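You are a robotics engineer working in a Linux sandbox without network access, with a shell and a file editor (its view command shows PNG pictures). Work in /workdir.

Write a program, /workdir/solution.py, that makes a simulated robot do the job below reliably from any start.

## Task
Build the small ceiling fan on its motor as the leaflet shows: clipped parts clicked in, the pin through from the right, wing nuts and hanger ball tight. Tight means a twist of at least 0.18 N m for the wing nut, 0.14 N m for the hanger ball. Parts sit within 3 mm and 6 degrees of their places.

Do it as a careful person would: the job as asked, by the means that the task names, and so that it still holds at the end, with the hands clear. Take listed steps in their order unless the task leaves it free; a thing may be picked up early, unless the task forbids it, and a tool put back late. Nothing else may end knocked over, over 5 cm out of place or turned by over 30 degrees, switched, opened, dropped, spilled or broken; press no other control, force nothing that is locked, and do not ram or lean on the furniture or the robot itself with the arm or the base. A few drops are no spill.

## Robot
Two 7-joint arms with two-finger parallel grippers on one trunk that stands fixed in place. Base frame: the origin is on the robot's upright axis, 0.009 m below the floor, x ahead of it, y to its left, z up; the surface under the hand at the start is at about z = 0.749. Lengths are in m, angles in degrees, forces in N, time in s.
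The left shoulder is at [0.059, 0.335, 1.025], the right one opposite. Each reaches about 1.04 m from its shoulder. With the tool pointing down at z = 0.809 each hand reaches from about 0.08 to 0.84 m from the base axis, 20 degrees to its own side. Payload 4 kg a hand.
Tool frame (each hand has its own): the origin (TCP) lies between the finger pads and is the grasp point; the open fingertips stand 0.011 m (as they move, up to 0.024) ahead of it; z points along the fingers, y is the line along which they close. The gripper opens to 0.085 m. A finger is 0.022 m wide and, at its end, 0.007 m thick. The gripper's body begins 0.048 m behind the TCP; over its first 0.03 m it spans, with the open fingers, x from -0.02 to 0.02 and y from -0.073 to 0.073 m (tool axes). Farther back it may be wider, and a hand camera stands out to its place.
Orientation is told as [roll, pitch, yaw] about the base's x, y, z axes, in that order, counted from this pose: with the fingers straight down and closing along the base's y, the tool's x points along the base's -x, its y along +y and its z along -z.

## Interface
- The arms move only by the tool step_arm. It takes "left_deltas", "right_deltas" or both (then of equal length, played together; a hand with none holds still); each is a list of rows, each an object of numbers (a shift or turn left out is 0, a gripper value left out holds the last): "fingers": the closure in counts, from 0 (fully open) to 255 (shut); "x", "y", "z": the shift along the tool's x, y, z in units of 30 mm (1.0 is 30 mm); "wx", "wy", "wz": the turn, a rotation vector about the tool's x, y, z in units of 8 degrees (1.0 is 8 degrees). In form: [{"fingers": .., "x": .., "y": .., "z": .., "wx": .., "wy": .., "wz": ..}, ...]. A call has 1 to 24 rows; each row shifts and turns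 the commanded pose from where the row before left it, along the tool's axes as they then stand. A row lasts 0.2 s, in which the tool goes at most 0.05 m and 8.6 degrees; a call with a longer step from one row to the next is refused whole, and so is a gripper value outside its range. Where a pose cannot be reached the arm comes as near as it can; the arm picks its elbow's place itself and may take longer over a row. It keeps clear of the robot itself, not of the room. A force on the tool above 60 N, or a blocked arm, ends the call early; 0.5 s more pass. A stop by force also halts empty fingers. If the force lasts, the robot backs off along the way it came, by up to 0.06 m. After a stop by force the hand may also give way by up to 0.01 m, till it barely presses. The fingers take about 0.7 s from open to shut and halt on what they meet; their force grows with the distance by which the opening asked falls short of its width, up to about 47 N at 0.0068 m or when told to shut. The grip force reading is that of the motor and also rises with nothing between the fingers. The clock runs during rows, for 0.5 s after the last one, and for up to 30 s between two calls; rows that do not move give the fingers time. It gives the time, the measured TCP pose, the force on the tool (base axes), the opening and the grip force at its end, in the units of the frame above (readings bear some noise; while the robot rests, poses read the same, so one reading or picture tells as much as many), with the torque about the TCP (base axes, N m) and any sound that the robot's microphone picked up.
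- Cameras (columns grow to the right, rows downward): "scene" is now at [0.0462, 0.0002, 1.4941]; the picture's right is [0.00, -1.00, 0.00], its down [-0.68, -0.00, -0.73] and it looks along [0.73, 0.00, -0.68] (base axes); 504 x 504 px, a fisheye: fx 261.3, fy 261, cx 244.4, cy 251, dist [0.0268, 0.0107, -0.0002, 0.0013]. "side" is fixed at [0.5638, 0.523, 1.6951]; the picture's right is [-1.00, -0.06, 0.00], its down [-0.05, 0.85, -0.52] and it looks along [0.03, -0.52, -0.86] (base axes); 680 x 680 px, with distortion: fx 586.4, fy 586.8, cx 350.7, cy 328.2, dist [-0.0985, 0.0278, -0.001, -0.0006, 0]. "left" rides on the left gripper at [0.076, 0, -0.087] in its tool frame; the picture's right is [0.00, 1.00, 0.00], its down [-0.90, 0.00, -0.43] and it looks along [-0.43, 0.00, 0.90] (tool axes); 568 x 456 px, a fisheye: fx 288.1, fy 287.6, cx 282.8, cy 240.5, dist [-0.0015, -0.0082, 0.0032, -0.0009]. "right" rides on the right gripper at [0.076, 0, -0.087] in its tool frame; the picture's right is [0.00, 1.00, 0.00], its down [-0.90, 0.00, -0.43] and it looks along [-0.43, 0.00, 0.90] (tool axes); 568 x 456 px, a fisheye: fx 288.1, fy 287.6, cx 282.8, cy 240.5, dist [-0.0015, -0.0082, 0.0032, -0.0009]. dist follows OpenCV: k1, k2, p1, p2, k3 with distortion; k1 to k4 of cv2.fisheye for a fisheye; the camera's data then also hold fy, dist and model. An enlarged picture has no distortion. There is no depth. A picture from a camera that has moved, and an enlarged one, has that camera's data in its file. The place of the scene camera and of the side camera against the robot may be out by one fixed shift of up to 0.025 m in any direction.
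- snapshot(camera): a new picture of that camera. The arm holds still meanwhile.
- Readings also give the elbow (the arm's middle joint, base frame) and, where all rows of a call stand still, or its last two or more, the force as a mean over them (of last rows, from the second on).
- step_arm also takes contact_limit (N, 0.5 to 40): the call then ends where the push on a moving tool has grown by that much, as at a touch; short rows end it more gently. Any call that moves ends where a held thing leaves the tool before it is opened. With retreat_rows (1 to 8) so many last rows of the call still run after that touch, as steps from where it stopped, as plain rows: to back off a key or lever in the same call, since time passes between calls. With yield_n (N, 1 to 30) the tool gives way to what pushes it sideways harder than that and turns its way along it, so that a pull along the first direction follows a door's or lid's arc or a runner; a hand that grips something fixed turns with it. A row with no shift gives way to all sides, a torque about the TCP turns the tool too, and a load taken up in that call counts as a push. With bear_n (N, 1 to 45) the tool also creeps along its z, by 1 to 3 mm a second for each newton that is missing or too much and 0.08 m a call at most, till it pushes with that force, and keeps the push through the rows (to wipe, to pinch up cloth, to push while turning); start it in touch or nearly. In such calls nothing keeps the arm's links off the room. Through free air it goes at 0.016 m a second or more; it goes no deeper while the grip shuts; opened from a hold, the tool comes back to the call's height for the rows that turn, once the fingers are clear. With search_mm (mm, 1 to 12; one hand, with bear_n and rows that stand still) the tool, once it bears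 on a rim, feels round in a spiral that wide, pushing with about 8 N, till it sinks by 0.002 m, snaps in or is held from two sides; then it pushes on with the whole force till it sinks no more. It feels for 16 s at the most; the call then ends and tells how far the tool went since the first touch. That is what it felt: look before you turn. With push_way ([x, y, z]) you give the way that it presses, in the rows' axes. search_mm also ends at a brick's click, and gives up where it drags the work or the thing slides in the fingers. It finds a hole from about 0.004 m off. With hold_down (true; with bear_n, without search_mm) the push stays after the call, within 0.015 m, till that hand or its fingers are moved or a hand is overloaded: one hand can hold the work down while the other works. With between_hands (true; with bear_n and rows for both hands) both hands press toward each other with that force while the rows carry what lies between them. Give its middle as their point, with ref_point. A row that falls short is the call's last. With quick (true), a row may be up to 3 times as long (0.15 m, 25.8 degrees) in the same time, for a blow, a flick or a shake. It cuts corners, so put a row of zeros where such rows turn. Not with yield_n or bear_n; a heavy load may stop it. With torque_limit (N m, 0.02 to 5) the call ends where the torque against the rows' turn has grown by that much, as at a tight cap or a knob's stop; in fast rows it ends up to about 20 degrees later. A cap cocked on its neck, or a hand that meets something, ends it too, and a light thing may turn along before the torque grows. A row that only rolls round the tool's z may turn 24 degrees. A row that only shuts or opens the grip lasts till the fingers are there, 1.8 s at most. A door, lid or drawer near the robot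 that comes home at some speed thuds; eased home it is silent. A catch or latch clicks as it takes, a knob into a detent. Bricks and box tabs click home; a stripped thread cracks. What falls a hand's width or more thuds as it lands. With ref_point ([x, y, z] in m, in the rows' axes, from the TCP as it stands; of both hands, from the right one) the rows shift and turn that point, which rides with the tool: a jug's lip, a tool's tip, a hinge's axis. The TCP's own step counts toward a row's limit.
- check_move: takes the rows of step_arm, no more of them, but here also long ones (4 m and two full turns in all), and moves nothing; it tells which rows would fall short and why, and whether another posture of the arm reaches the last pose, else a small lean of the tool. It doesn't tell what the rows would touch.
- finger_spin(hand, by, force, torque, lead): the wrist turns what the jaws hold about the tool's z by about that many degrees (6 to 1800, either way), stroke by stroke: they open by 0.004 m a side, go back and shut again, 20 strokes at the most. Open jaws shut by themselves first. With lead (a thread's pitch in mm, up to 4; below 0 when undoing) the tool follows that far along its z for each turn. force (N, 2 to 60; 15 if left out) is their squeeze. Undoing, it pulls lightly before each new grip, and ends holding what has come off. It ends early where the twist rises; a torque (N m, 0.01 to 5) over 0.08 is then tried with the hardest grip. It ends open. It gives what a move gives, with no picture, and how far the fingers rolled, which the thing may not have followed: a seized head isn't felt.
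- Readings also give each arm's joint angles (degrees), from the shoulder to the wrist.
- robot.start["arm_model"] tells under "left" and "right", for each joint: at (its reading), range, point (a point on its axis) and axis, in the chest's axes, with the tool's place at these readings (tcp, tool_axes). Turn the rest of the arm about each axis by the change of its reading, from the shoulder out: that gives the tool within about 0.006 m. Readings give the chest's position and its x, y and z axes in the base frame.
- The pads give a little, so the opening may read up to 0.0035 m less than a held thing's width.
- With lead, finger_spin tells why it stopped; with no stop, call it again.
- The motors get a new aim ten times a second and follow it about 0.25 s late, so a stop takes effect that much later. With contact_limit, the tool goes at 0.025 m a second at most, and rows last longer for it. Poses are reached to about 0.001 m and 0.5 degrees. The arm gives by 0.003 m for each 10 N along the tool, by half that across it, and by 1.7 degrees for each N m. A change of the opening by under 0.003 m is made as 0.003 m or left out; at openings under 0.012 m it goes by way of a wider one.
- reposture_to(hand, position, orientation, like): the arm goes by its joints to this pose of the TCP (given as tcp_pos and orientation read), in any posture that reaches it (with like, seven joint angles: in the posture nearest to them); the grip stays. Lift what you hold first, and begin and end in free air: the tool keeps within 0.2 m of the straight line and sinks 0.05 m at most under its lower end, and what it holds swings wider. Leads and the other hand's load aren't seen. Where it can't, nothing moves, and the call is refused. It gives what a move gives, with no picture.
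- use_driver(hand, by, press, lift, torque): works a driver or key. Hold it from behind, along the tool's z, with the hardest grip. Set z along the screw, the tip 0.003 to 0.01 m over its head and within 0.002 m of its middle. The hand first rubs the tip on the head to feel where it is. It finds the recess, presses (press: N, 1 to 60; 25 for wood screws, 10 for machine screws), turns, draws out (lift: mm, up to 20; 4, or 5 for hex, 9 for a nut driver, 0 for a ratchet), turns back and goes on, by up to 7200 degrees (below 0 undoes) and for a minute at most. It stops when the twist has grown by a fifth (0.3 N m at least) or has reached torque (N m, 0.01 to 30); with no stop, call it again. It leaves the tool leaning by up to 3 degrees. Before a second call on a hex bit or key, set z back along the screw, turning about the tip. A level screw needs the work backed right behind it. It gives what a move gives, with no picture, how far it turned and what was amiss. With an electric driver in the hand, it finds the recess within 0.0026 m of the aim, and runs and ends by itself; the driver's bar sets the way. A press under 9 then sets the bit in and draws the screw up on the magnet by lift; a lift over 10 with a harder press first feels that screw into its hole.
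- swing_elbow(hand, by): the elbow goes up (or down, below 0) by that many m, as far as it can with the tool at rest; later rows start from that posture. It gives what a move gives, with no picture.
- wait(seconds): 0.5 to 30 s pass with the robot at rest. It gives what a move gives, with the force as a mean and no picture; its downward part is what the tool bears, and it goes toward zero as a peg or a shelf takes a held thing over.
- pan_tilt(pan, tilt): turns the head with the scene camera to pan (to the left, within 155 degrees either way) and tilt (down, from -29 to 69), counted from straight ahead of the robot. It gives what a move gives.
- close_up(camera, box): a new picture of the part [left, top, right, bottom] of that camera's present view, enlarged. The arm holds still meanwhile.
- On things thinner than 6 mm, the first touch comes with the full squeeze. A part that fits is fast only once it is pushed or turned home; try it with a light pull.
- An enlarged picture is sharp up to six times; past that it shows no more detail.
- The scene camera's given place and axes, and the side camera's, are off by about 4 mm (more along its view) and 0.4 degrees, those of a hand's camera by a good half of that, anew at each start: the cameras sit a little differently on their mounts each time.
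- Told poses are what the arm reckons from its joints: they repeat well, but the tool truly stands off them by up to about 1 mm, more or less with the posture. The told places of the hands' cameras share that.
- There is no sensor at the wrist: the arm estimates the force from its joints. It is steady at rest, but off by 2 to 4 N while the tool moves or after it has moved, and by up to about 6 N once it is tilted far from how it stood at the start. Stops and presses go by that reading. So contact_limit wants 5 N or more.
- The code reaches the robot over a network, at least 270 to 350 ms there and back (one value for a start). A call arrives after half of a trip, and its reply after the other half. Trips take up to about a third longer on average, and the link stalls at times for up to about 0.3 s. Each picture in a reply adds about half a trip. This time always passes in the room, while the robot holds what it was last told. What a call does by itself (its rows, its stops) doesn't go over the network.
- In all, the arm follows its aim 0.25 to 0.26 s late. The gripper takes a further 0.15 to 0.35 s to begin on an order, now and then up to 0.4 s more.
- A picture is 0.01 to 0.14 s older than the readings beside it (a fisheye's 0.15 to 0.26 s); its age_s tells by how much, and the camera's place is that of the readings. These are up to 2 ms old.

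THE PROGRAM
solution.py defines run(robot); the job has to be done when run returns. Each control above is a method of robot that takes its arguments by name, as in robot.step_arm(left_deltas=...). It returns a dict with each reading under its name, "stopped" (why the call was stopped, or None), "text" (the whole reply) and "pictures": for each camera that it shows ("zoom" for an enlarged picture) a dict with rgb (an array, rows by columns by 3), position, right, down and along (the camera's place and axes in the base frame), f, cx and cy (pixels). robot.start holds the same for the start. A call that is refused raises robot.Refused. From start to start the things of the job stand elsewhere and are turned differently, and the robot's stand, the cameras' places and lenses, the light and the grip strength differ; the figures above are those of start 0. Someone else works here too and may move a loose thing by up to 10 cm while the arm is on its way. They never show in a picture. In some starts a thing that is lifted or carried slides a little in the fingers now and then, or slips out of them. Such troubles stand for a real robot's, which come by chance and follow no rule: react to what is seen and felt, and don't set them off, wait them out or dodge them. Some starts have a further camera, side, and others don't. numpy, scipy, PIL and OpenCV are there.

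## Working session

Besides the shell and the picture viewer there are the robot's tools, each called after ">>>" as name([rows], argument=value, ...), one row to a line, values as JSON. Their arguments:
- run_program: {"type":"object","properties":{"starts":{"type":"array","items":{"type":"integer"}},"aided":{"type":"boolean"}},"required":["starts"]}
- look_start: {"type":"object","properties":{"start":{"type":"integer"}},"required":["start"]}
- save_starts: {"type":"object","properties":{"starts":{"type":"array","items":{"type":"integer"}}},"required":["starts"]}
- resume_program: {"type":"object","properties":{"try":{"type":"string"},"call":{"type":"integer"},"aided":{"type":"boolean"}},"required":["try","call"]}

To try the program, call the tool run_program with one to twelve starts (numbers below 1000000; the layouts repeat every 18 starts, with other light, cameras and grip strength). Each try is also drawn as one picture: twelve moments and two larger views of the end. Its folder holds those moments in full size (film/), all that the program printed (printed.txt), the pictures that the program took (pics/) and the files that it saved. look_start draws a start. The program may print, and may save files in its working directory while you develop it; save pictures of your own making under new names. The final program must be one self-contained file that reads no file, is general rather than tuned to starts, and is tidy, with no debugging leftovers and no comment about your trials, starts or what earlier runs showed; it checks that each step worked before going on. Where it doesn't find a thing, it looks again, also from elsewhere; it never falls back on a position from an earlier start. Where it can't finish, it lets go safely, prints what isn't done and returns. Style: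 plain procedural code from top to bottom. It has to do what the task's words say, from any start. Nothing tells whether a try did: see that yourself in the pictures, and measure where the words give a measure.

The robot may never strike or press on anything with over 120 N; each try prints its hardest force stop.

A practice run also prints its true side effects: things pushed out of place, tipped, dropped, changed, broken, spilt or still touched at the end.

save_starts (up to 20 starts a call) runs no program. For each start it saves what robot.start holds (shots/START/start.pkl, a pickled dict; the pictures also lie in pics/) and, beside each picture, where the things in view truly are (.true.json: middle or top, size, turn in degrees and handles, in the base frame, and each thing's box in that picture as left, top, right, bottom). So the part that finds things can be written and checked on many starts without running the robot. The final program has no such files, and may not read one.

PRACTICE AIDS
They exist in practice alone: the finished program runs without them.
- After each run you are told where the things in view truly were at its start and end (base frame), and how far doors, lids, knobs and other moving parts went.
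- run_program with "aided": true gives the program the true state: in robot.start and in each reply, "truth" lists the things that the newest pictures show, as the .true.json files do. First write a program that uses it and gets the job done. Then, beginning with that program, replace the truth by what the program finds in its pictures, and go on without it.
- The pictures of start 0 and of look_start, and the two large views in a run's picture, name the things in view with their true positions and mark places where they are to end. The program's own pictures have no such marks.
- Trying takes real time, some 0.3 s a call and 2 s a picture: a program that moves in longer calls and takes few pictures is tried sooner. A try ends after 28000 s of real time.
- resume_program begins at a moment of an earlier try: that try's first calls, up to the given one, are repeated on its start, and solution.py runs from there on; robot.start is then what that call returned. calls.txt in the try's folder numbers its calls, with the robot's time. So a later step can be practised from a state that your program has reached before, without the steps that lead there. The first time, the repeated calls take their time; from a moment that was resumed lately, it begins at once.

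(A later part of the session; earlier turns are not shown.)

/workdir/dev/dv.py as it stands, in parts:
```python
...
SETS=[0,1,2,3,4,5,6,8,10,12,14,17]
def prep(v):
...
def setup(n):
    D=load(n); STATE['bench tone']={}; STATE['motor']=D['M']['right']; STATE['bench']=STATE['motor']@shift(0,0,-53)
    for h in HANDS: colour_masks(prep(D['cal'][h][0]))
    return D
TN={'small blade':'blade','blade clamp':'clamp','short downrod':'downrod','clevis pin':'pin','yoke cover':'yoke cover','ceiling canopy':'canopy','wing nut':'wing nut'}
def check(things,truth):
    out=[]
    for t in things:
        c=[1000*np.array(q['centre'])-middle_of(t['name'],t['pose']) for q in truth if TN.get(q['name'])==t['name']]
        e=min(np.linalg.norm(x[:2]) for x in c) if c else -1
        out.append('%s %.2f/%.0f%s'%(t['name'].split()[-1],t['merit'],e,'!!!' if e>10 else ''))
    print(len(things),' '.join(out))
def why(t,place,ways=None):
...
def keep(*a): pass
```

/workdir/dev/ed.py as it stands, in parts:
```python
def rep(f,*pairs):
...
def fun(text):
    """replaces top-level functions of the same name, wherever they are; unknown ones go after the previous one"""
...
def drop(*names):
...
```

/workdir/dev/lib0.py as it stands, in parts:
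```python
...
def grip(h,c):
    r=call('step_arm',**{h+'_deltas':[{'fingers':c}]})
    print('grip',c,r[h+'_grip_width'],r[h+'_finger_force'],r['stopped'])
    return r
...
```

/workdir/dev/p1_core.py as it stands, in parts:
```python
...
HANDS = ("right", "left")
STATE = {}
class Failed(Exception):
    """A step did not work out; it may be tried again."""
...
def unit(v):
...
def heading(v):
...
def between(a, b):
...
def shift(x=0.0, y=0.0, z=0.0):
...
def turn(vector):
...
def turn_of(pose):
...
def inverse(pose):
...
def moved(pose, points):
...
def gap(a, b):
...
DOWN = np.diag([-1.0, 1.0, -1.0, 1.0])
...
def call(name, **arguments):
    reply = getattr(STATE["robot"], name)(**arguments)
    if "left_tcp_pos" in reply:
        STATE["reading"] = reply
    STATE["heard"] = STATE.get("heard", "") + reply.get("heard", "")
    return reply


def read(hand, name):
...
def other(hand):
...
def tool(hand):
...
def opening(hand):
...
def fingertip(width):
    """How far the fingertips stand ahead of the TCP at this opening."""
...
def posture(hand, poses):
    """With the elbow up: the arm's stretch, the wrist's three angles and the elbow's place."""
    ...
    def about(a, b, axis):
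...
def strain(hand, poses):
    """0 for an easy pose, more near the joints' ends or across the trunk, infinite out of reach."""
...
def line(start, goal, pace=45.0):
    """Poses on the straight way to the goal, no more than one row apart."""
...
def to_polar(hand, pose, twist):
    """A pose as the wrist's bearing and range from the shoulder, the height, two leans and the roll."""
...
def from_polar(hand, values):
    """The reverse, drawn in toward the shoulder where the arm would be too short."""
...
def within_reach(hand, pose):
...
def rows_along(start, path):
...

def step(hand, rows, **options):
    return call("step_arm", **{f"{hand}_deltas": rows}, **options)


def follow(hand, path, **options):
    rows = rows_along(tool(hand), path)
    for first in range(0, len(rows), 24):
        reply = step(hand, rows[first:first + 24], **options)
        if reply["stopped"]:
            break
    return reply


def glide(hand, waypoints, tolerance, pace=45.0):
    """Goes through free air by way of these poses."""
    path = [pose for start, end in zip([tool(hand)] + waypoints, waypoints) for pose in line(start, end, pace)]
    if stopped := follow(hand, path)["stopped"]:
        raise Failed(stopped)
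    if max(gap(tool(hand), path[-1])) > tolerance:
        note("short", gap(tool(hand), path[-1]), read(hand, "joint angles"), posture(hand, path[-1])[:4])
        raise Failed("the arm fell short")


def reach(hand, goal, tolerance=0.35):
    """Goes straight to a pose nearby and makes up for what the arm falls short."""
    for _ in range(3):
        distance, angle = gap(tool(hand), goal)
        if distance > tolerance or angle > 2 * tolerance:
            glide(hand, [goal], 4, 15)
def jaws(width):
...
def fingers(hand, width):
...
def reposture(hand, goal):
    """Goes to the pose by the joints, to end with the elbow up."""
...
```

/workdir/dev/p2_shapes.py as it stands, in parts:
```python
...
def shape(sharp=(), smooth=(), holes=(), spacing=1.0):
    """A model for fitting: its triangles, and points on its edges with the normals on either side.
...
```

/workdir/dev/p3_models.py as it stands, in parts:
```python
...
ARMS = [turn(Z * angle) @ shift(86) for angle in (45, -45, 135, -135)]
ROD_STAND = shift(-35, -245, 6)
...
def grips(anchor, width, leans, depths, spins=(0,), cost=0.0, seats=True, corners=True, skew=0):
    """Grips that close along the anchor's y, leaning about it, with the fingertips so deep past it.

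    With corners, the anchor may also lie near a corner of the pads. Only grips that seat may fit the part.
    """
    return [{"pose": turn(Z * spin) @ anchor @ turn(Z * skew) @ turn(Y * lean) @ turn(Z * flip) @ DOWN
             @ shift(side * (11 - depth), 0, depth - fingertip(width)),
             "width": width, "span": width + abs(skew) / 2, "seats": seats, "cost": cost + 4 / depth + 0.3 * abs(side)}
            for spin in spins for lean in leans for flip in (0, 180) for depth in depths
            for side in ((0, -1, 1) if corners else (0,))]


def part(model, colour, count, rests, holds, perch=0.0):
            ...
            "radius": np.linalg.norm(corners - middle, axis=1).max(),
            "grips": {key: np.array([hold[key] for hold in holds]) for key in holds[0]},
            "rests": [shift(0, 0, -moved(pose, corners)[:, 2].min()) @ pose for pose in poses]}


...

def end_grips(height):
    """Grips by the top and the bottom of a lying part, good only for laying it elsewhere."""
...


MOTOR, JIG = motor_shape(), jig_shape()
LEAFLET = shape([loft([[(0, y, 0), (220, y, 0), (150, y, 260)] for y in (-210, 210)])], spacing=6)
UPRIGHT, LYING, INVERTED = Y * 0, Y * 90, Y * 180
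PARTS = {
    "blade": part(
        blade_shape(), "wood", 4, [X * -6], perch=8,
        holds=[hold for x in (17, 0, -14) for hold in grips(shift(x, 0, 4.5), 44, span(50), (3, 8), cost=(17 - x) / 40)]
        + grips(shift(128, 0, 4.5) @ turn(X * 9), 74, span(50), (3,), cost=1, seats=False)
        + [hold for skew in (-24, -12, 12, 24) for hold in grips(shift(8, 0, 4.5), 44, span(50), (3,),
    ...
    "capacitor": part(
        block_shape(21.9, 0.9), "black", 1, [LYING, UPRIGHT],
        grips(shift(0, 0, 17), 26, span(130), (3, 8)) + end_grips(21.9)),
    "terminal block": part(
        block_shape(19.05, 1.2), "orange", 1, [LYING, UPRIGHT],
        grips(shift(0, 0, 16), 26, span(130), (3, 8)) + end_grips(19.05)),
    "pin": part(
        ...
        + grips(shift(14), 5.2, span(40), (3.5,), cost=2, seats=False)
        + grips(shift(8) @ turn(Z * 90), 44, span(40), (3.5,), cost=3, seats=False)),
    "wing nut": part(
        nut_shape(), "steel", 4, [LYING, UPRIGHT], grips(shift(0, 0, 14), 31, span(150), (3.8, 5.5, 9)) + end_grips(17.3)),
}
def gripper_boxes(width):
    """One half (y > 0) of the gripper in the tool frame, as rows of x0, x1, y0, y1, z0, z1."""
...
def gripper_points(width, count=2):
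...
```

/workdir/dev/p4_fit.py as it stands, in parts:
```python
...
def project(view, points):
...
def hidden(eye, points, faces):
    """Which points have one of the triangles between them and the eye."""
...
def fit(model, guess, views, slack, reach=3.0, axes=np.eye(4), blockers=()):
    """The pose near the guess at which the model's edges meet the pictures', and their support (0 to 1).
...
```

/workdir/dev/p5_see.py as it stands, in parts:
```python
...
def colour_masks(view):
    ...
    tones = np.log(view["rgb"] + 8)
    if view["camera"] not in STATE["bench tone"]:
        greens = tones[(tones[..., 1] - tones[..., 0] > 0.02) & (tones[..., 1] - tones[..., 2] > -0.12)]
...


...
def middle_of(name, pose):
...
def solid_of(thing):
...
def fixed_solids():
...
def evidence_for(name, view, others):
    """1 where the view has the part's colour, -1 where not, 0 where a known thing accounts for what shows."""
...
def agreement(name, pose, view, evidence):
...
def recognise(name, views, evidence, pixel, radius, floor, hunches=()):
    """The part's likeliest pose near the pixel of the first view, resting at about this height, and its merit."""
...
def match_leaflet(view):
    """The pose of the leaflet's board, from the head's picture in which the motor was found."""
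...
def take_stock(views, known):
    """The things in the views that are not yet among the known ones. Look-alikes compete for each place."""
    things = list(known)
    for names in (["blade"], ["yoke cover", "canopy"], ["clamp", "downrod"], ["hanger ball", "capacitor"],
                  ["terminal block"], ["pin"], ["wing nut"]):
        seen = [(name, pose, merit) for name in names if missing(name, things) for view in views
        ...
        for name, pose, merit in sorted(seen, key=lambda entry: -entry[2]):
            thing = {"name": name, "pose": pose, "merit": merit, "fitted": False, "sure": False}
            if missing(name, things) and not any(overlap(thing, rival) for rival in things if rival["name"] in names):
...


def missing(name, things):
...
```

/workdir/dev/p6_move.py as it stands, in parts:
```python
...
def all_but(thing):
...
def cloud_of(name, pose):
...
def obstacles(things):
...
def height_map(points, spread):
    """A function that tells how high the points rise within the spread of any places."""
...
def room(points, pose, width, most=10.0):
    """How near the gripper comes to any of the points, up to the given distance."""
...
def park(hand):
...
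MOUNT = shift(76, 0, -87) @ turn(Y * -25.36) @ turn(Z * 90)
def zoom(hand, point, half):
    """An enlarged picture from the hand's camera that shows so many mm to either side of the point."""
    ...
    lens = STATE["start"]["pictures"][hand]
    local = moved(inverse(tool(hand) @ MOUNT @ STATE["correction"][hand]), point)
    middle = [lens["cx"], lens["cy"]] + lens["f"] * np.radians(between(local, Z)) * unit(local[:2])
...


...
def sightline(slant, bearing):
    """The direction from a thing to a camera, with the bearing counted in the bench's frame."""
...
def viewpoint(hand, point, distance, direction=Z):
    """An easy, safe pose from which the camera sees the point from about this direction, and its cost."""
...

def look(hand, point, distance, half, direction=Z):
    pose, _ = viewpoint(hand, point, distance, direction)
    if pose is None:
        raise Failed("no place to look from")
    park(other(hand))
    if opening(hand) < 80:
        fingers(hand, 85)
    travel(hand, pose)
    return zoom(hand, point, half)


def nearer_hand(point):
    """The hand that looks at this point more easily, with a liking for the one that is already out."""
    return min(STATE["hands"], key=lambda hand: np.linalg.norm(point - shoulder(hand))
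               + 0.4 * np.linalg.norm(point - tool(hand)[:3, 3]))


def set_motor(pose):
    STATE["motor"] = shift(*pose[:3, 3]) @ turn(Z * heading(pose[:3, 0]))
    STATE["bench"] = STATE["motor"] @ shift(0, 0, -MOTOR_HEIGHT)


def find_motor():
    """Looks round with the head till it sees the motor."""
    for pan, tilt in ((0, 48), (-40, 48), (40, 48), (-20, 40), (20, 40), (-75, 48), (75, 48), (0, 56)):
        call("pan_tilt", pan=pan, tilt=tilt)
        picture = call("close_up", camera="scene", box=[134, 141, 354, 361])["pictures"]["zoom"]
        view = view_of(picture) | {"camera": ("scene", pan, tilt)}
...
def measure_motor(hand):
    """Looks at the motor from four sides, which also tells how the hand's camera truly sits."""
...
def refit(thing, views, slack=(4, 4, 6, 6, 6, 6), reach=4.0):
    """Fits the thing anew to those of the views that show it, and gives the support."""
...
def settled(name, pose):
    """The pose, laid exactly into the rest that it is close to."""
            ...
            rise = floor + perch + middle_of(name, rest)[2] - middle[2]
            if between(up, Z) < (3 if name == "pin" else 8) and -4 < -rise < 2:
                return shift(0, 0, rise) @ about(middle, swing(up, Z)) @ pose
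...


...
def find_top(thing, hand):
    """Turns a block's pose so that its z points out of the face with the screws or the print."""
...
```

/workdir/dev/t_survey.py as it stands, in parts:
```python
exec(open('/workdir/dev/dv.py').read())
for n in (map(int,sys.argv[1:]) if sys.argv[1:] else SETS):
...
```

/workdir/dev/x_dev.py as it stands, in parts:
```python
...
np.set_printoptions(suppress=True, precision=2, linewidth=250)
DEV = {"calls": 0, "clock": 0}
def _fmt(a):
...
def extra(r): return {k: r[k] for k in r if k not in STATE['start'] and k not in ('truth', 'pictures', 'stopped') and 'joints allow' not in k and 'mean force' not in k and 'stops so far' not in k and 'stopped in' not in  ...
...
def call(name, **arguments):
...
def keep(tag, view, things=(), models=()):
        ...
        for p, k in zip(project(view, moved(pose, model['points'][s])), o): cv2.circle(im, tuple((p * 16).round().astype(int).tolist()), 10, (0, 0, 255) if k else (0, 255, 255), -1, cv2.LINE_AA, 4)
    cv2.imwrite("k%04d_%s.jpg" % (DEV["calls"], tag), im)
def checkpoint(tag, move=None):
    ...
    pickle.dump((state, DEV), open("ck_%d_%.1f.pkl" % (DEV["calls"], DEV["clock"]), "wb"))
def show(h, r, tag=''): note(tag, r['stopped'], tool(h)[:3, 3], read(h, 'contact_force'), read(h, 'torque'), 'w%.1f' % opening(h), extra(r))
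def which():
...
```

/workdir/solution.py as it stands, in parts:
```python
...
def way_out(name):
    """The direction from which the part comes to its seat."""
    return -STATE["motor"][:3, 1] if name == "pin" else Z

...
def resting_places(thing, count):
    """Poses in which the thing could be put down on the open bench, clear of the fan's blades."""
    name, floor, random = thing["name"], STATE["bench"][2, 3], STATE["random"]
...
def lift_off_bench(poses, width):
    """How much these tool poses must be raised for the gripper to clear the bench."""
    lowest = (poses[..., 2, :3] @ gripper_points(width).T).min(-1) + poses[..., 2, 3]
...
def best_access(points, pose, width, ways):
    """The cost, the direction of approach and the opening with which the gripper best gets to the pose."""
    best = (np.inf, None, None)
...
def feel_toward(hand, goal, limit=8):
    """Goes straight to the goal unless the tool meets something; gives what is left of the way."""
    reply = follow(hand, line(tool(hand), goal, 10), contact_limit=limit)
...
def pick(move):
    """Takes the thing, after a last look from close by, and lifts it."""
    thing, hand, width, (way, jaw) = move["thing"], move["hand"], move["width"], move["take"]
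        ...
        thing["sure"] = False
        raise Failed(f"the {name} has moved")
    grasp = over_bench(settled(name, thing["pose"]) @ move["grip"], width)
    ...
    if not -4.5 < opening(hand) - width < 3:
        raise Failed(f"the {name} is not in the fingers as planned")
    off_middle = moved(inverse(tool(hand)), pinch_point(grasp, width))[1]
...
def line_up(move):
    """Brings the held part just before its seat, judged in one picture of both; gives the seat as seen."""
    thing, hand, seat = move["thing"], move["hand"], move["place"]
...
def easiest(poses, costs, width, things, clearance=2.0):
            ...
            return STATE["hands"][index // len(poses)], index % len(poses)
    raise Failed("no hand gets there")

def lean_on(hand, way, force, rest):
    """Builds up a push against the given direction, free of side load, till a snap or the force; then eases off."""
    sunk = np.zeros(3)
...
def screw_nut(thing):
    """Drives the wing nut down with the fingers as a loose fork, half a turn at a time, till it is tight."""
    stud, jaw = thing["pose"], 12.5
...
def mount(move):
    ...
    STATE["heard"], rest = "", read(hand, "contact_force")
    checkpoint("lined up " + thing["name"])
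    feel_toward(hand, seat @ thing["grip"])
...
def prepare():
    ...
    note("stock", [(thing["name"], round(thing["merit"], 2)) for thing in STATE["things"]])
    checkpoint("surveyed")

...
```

View /workdir/my/a.png

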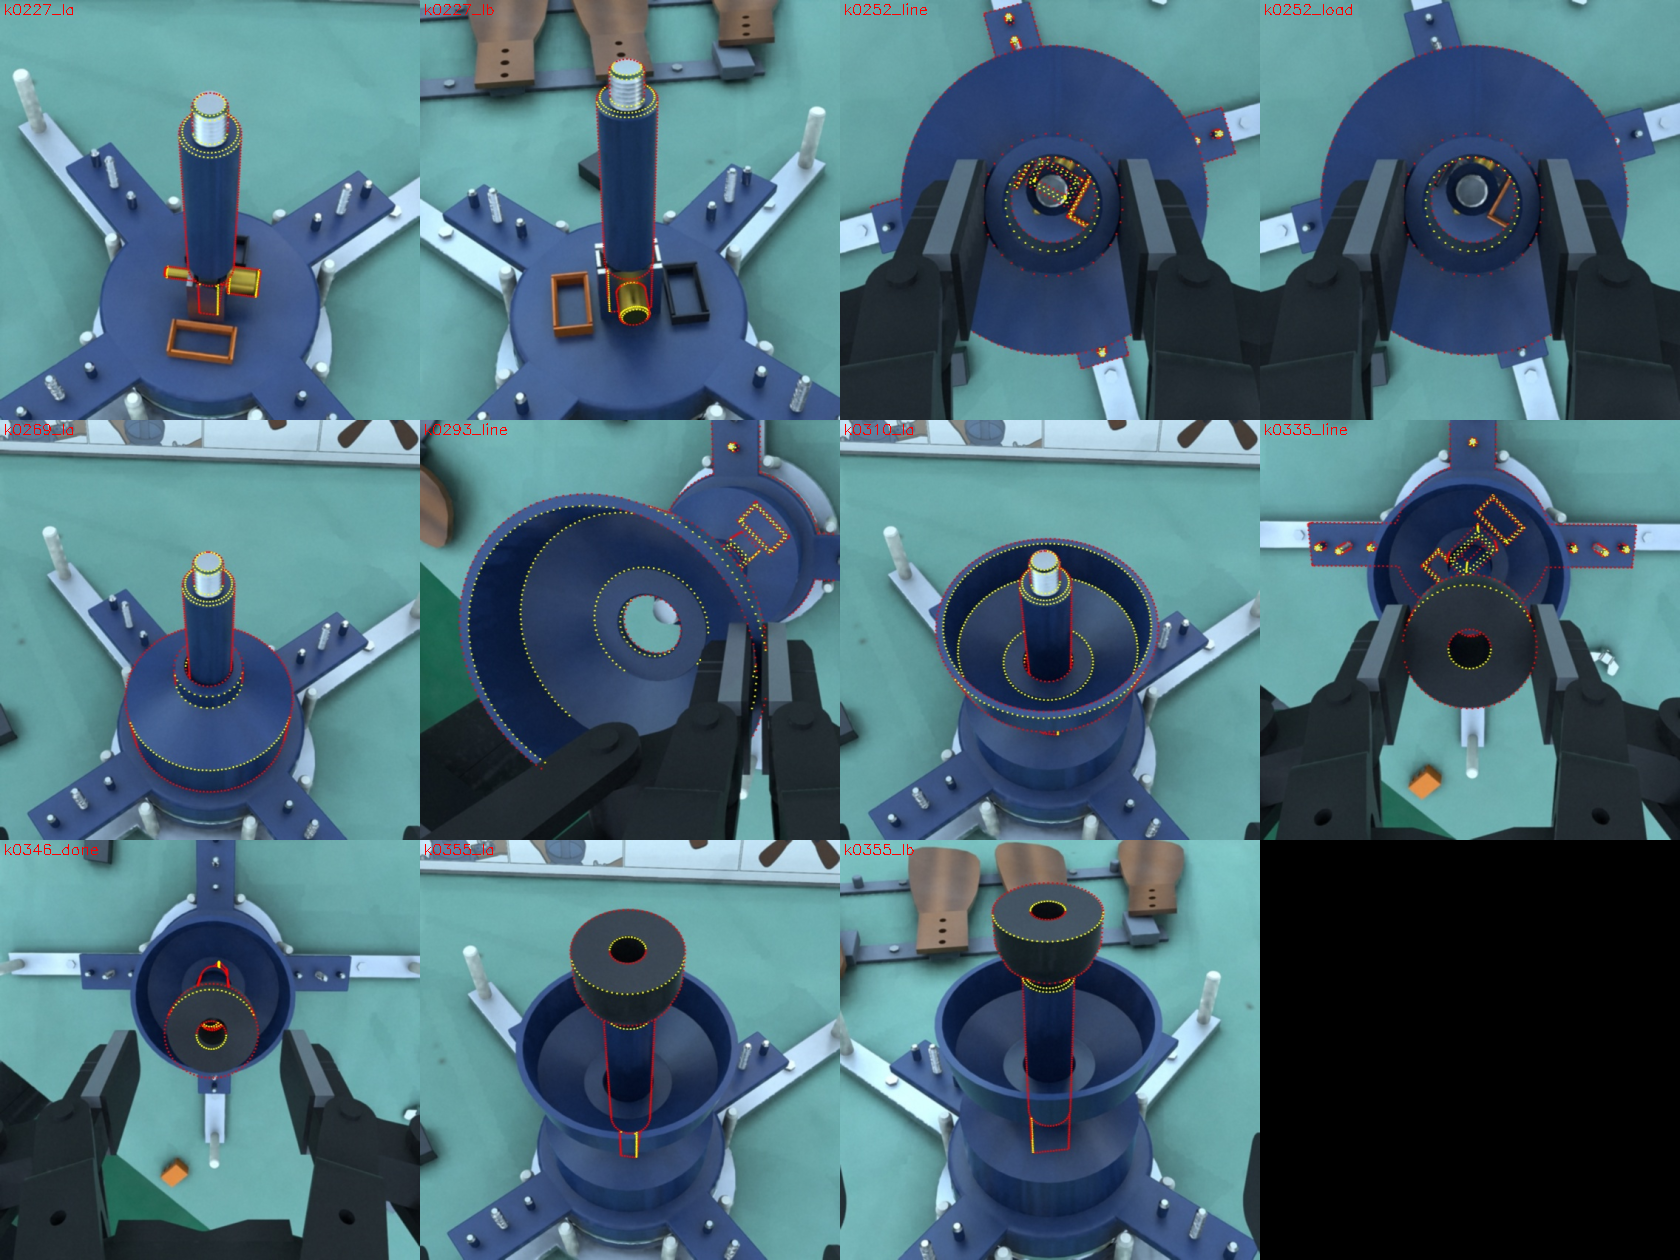

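```bash
cd /workdir
python3 - <<'EOF'
import cv2,numpy as np,glob
ims=[]
for n in range(18):
    f=glob.glob('/workdir/shots/%d/pics/*scene.png'%n)[0]; im=cv2.imread(f)[90:360,70:450]; im=cv2.resize(im,None,fx=1.15,fy=1.15); cv2.putText(im,str(n),(5,20),0,.7,(0,0,255),2); ims.append(im)
ims+= [ims[0]*0]*2
cv2.imwrite('my/a.png',np.vstack([np.hstack(ims[i:i+4]) for i in range(0,20,4)]))
EOF
W=200 ./L 017_start6 | tail -42 | head -22
```

```text
212 t384 == CHECKPOINT picked capacitor
215 t393 feel None [ 0.73 -0.79  0.39] [-0.6 -0.8  0.6] {stops so far:1, the hardest at 87 N}
219 t397 set down 0.69 (0.68 0.19)
220 t399 == CHECKPOINT set down capacitor
220 t399 plan capacitor {hand:right cost:7.78 legs:1 take:([0. 0. 1.] 40.00) put:([0. 0. 1.] 40.00)}
226 t410 pick capacitor right lean 40.00 support 0.67 shift [-1.09 -1.69  0.14]
230 t415 feel None [ 0.24 -0.76 -0.1 ] [-1.7 -1.9  1.4] {stops so far:1, the hardest at 87 N}
231 t417 shut 25.80 26.00 44.5
234 t419 load 0.72 [-0.13 -0.06 -0.12] [ 0.2  -0.27  0.02]
235 t421 == CHECKPOINT picked capacitor
236 t424 STOPPED step_arm row 10 (right hand): the held thing left the tool
236 t424 SOUND heard thud
236 t424 Traceback (most recent call last):
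  File "solution.py", line 1459, in run
    if "arm_model" in robot.start and robot.start["clock"] < 1: _run(robot)
                                                                ~~~~^^^^^^^
  File "solution.py", line 1413, in run
    assemble()
    ~~~~~~~~^^
  File "solution.py", line 1497, in assemble
    fit_part(name); checkpoint("fitted "+name)
    ~~~~~~~~^^^^^^
```

View /workdir/my/a.png

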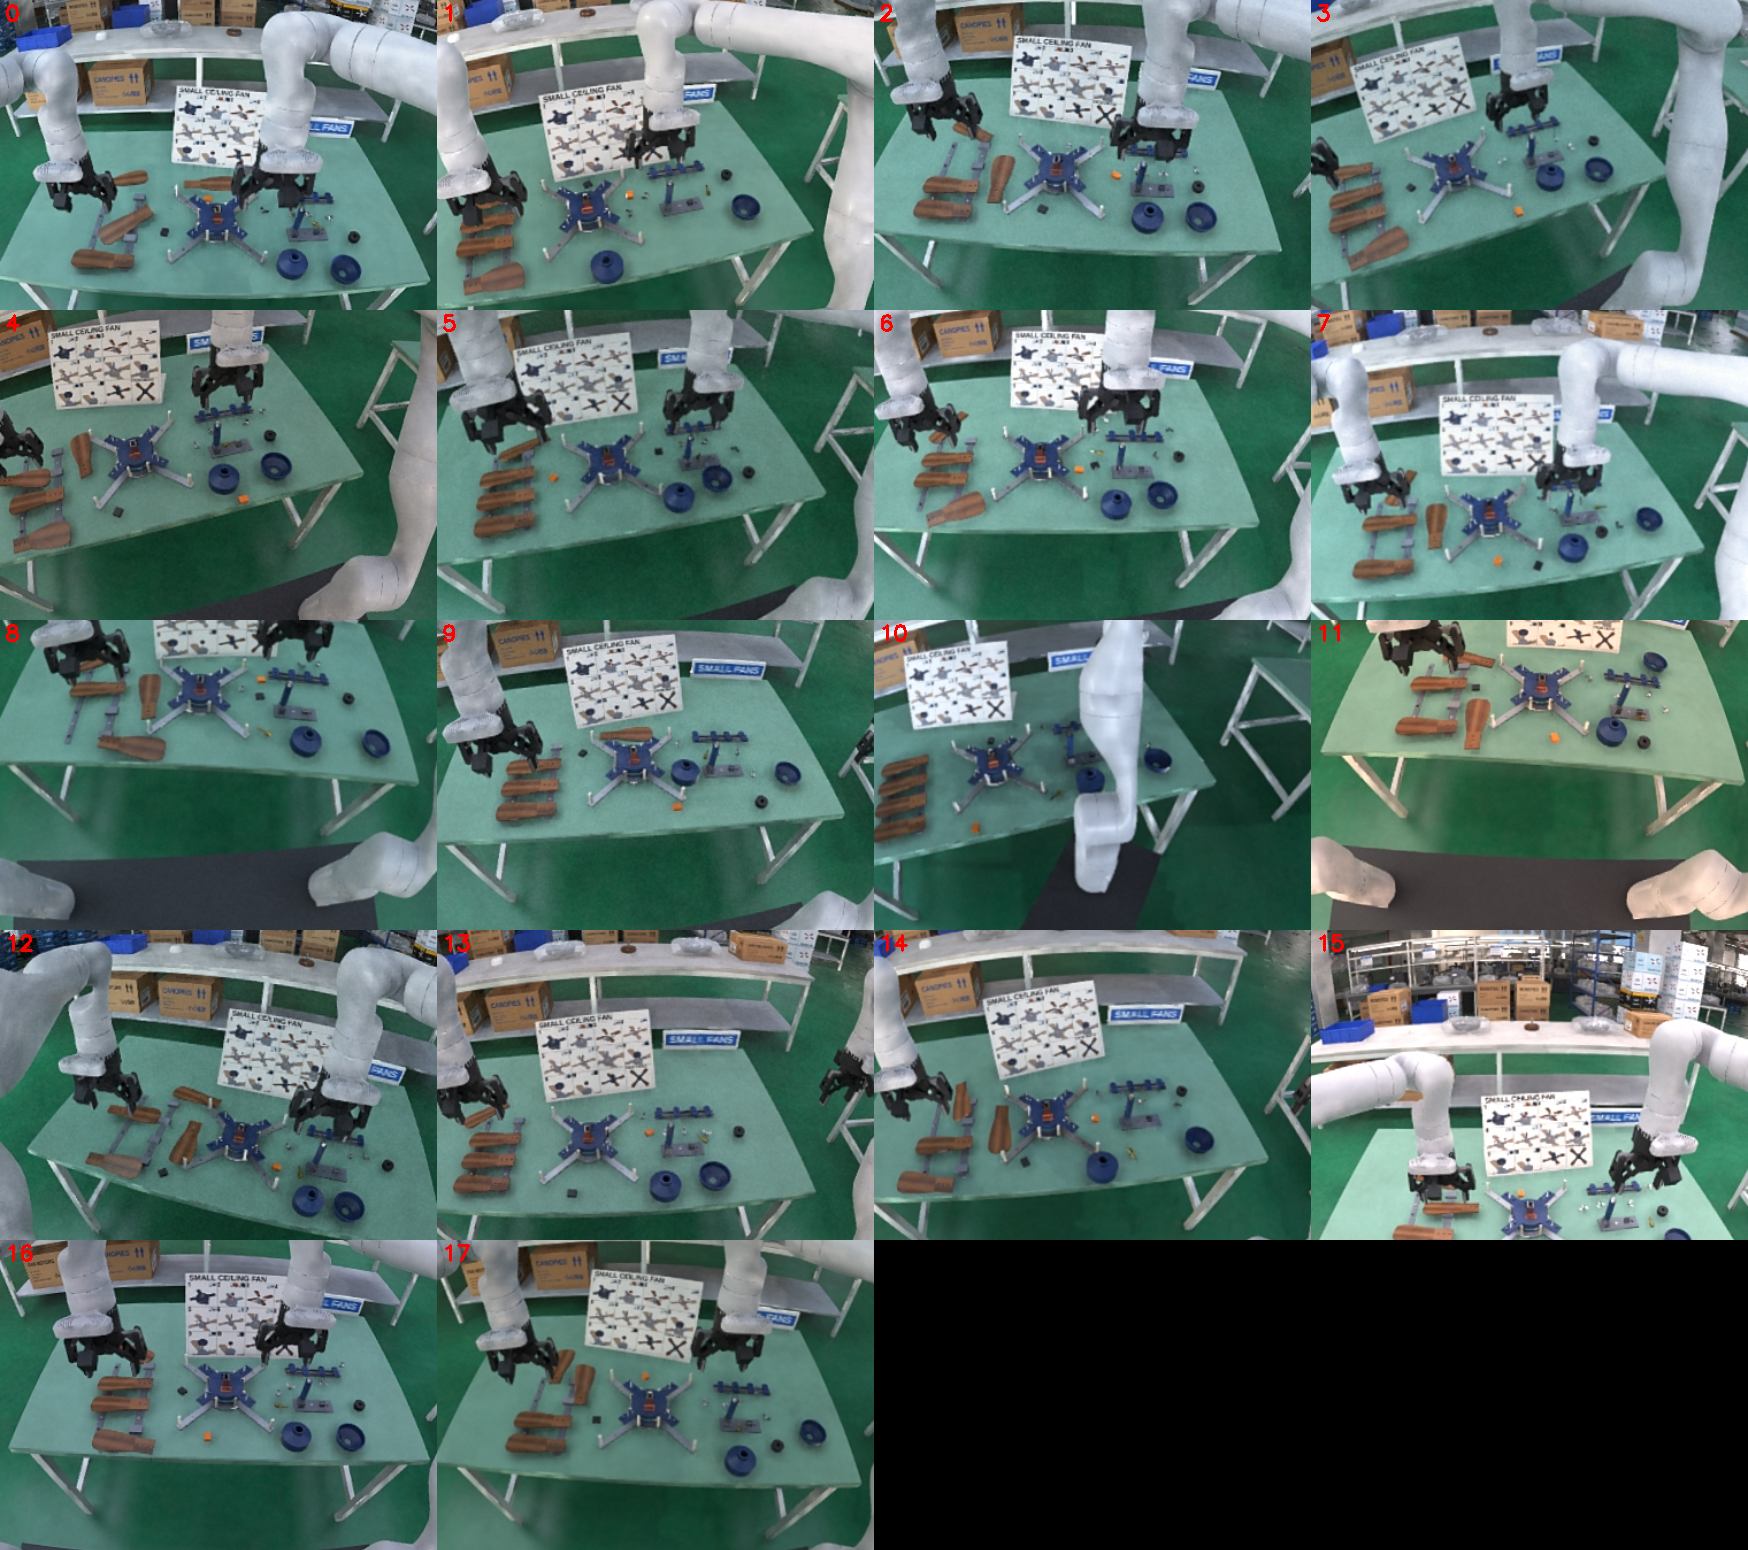

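```bash
cd /workdir/dev && mkdir -p ../bak && cp p*.py ../bak/ && cat > p7_plan.py <<'EOF'


# ---------------------------------------------------------------- the parts' seats

ROUND = [turn(Z * angle) for angle in range(0, 360, 15)]

# In the leaflet's order: the part's place (on the motor, or on each of its arms), the turns that make no
# difference, how far before that place the part begins to go on, and how far before it the hand lets go.
SEATS = {
    "terminal block": (shift(-26), ROUND[::12], 6, 1.5),
    "capacitor": (shift(26), ROUND[::12], 6, 1.5),
    "blade": (shift(), ROUND[:1], 21, 0),
    "clamp": (shift(0, 0, 4.9), ROUND[::12], 16, 0),
    "wing nut": (shift(0, 0, 10.9), ROUND, 10, 5.2),
    "downrod": (shift(), ROUND[::12], 32, 0),
    "pin": (shift(0, -8.55, 18.8) @ turn(Z * 90), [turn(X * angle) for angle in span(30)], 30, 7),
    "yoke cover": (shift(), ROUND, 126, 0),
    "canopy": (shift(0, 0, 55.5), ROUND, 71, 0),
    "hanger ball": (shift(0, 0, 113.3), ROUND, 12, 3),
}
ON_ROD = ("yoke cover", "canopy", "hanger ball")


def fitted_things():
    return [thing for thing in STATE["things"] if thing["fitted"]]


def free_seats(name):
    seat, turns = SEATS[name][:2]
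    seats = [STATE["motor"] @ base @ seat for base in (ARMS if PARTS[name]["count"] == 4 else [np.eye(4)])]
    taken = [thing["pose"] for thing in fitted_things() if thing["name"] == name]
    return [seat @ twist for seat in seats if all(gap(seat, pose)[0] > 30 for pose in taken) for twist in turns]


def way_out(name):
    """The direction from which the part comes to its seat."""
    return -STATE["motor"][:3, 1] if name == "pin" else Z


def nearest_seat(thing):
    """The seat, and how far the thing has yet to go in to it: infinitely far unless it is in line."""
    pose, way = settled(thing["name"], thing["pose"]), way_out(thing["name"])
    seat = min(free_seats(thing["name"]), key=lambda seat: sum(gap(seat, pose)))
    offset = (pose - seat)[:3, 3]
    in_line = np.linalg.norm(np.cross(offset, way)) < 3 and offset @ way > -3 and gap(seat, pose)[1] < 12
    return seat, offset @ way if in_line else np.inf


def fan_points():
    return np.concatenate([cloud_of("blade", STATE["motor"] @ arm) for arm in ARMS])


def under_fan(thing):
    """Whether the fitted blades would cover the thing."""
    heights = height_map(fan_points(), 20)(cloud_of(thing["name"], thing["pose"]))
    return heights.max() > STATE["motor"][2, 3]


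# ---------------------------------------------------------------- choosing grips

def resting_places(thing, rests, count):
    """Poses in which the thing could be put down on the open bench, clear of the fan's blades."""
    name, floor, random = thing["name"], STATE["bench"][2, 3], STATE["random"]
    points = obstacles(all_but(thing))
    heights = height_map(points, 8) if name == "blade" else height_map(np.concatenate([points, fan_points()]), 35)
    places, outline = [], PARTS[name]["model"]["cloud"][::9]
    for _ in range(30 * count):
        local = (shift(random.uniform(-180, 230), random.uniform(-520, 520)) @ turn(Z * random.uniform(0, 360))
                 @ rests[random.integers(len(rests))])
        if moved(local, outline)[:, 0].min() > -222 and heights(moved(STATE["bench"] @ local, outline)).max() < floor + 1:
            places.append(STATE["bench"] @ local)
            if len(places) == count:
                break
    return places


def makeshift_grips(name, pose):
    """Grips from all sides on a small part just as it lies."""
    holds = []
    for spin in np.arange(0, 180, 15) + heading(pose[:3, np.abs(pose[2, :3]).argmin()]):
        frame = inverse(pose) @ shift(*pose[:3, 3]) @ turn(Z * spin)
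        points = cloud_of(name, inverse(frame))
        patches = [points[side * points[:, 1] > (side * points[:, 1]).max() - 0.7] for side in (1, -1)]
        a, b = (np.r_[patch[:, :2].mean(0), np.percentile(patch[:, 2], 70)] for patch in patches)
        if np.hypot(*(a - b)[::2]) < 13:
            holds += grips(frame @ shift(*(a + b)[:2] / 2, min(a[2], b[2])), round(np.ptp(points[:, 1])), span(50),
                           (3.5,), cost=1 + np.hypot(*(a - b)[::2]) / 3, seats=False)
    return holds


def lift_off_bench(poses, width):
    """How much these tool poses must be raised for the gripper to clear the bench."""
    boxes, up = gripper_boxes(width), poses[..., 2, :3].copy()
    up[..., 1] = -abs(up[..., 1])
    lowest = (np.maximum(up, 0) @ boxes[:, 0::2].T + np.minimum(up, 0) @ boxes[:, 1::2].T).min(-1)
    return np.maximum(STATE["bench"][2, 3] + 0.7 - lowest - poses[..., 2, 3], 0)


def best_access(points, pose, width, ways):
    """The cost, the direction of approach and the opening with which the gripper best gets to the pose."""
    best, points = (np.inf, None, None), points[np.linalg.norm(points - moved(pose, -70 * Z), axis=1) < 190]
    for spare in (14, 7):
        jaw = min(width + spare, 85)
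        for way in ways:
            free = spare / 2
            for back, up in ((0, 0), (10, 0), (25, 0), (45, 0), (70, 0), (70, 30)):
                free = room(points, shift(*way * back + Z * up) @ pose, jaw, free) if free > 0.3 else 0
            if free > 3:
                return 0, way, jaw
            if free > 0.3 and 3 / free - 1 < best[0]:
                best = (3 / free - 1, way, jaw)
    return best


def grip_costs(name, places, final, holds):
    """For each place (rows) and each hand and grip (columns): the costs of taking the part and of leaving it."""
    poses = places[:, None] @ holds["pose"]
    lifts, leans = np.zeros(poses.shape[:2]), between(poses[..., :3, 2], -Z)
    for width in np.unique(holds["width"]):
        lifts[:, holds["width"] == width] = lift_off_bench(poses[:, holds["width"] == width], width)
    possible = (leans < 68) & (lifts < 4)
    slants = between((poses[final] @ MOUNT)[..., :3, 3] - places[final, None, :3, 3], way_out(name))
    take, put = [], []
    for hand in STATE["hands"]:
        costs = np.full(lifts.shape, np.inf)
        costs[possible] = strain(hand, poses[possible]) + (leans[possible] / 50) ** 2
        doubts = STATE["random"].uniform(0, 2 * max(STATE["failures"] - 1, 0), len(holds["cost"]))
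        take.append(costs + holds["cost"] + doubts + np.where(lifts < 1.5, 2 * lifts, np.inf))
        costs += 0.4 * lifts + np.linalg.norm(places[:, None, :3, 3] - places[0, :3, 3], axis=2) / 600
        costs[~holds["seats"] & (final[:, None] | (abs(poses[..., 2, 1]) > 0.15))] = np.inf
        costs[final] += (slants / 45) ** 2 + strain(hand, shift(*way_out(name) * SEATS[name][2]) @ poses[final])
        put.append(costs)
    return np.hstack(take), np.hstack(put)


def cheapest_route(take, put, final, direct):
    """The cost and the legs (from, column, to) of the cheapest way from place 0 to a final place."""
    onward = np.where(final, 0, np.inf)
    for _ in range(3):
        onward = np.where(final, 0, (take + (put + onward[:, None]).min(0)).min(1) + 3)
        onward[0] = np.inf
    legs, costs, place = [], [], 0
    while not final[place]:
        totals = take[place] + put + np.where(final & (not direct and not legs), np.inf, onward)[:, None]
        target, column = np.unravel_index(totals.argmin(), totals.shape)
        if np.isinf(totals.min()):
            return np.inf, []
        legs.append((place, column, target))
        costs.append(totals.min())
        place = target
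    return costs[0], legs


def plan_over(thing, seats, stopovers, choice, direct):
    """The first move of the cheapest way to a seat with these grips; at stopovers the grip or hand is changed."""
    name, around, access = thing["name"], obstacles(all_but(thing)), {}
    holds = {key: np.array([hold[key] for hold in choice]) for key in choice[0]}
    ends = [shift(*way_out(name) * SEATS[name][3]) @ seat for seat in seats]
    places = np.array([settled(name, thing["pose"]), *ends, *stopovers])
    final = np.repeat([False, True, False], [1, len(seats), len(stopovers)])
    take, put = grip_costs(name, places, final, holds)
    for _ in range(1500):
        cost, legs = cheapest_route(take, put, final, direct)
        if not legs:
            break
        stops = [(place, column % len(choice)) for start, column, end in legs for place in (start, end)]
        if all(stop in access for stop in stops):
            _, column, end = legs[0]
            return choice[column % len(choice)] | {
                "thing": thing, "hand": STATE["hands"][column // len(choice)], "cost": cost, "final": final[end],
                "take": access[stops[0]], "put": access[stops[1]], "place": [None, *seats, *stopovers][end]}
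        for place, hold in set(stops) - set(access):
            pose = over_bench(places[place] @ holds["pose"][hold], holds["width"][hold])
            ways = [way_out(name)] if final[place] else [Z] if place else [Z, -pose[:3, 2]]
            points = np.concatenate([around, cloud_of(name, places[place])])
            toll, *access[place, hold] = best_access(points, pose, holds["span"][hold], ways)
            take[place, hold::len(choice)] += toll
            put[place, hold::len(choice)] += toll
    return {"cost": np.inf}


def plan(thing, direct=True):
    """The next move for the thing: straight to its seat if that is easy, else by way of the open bench."""
    name, kind, pose = thing["name"], PARTS[thing["name"]], settled(thing["name"], thing["pose"])
    seats, rests = free_seats(name), kind["rests"][:2]
    move = plan_over(thing, seats, [], kind["grips"], direct)
    if move["cost"] > 11:
        move = plan_over(thing, seats, resting_places(thing, rests, 300), kind["grips"], direct)
    if move["cost"] > 20:
        as_it_lies = shift(*-pose[:2, 3], -cloud_of(name, pose)[:, 2].min()) @ pose
        choice = kind["grips"] + (makeshift_grips(name, pose) if kind["radius"] < 30 else [])
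        rival = plan_over(thing, seats, resting_places(thing, [*rests, as_it_lies], 400), choice, direct)
        move = min(move, rival, key=lambda move: move["cost"])
    note("plan", name, {key: move.get(key) for key in ("hand", "cost", "final", "seats", "width", "take", "put")})
    if np.isinf(move["cost"]):
        thing["sure"] = False
        raise Failed(f"no grip suits the {name}")
    return move
EOF
cat > p8_act.py <<'EOF'


# ---------------------------------------------------------------- taking things and putting them down

def feel_toward(hand, goal, limit=8):
    """Goes straight to the goal unless the tool meets something; gives what is left of the way."""
    way = unit((goal - tool(hand))[:3, 3])
    reply = follow(hand, line(tool(hand), goal, 10), contact_limit=limit)
    note("feel", reply["stopped"], (tool(hand) - goal)[:3, 3], read(hand, "contact_force"), extra(reply))
    return (goal - tool(hand))[:3, 3] @ way


def back_off(hand, way, distance):
    follow(hand, line(tool(hand), within_reach(hand, shift(*way * distance) @ tool(hand)), 15))


def over_bench(pose, width):
    return shift(0, 0, lift_off_bench(pose, width)) @ pose


def pinch_point(pose, width):
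    return moved(pose, Z * (fingertip(width) - 5))


def frame_for(thing):
    return 25 + min(PARTS[thing["name"]]["radius"], 45)


def pick(move):
    """Takes the thing, after a last look from close by, and lifts it."""
    thing, hand, width, (way, jaw) = move["thing"], move["hand"], move["width"], move["take"]
    name, planned = thing["name"], thing["pose"]
    grasp = over_bench(settled(name, planned) @ move["pose"], width)
    thing["sure"] = False
    park(other(hand))
    travel(hand, shift(*way * 70) @ grasp, [shift(*way * 30) @ grasp], jaw)
    view = zoom(hand, pinch_point(grasp, width), frame_for(thing))
    support = refit(thing, [view], (2, 2, 0.4, 1, 1, 3), 3)
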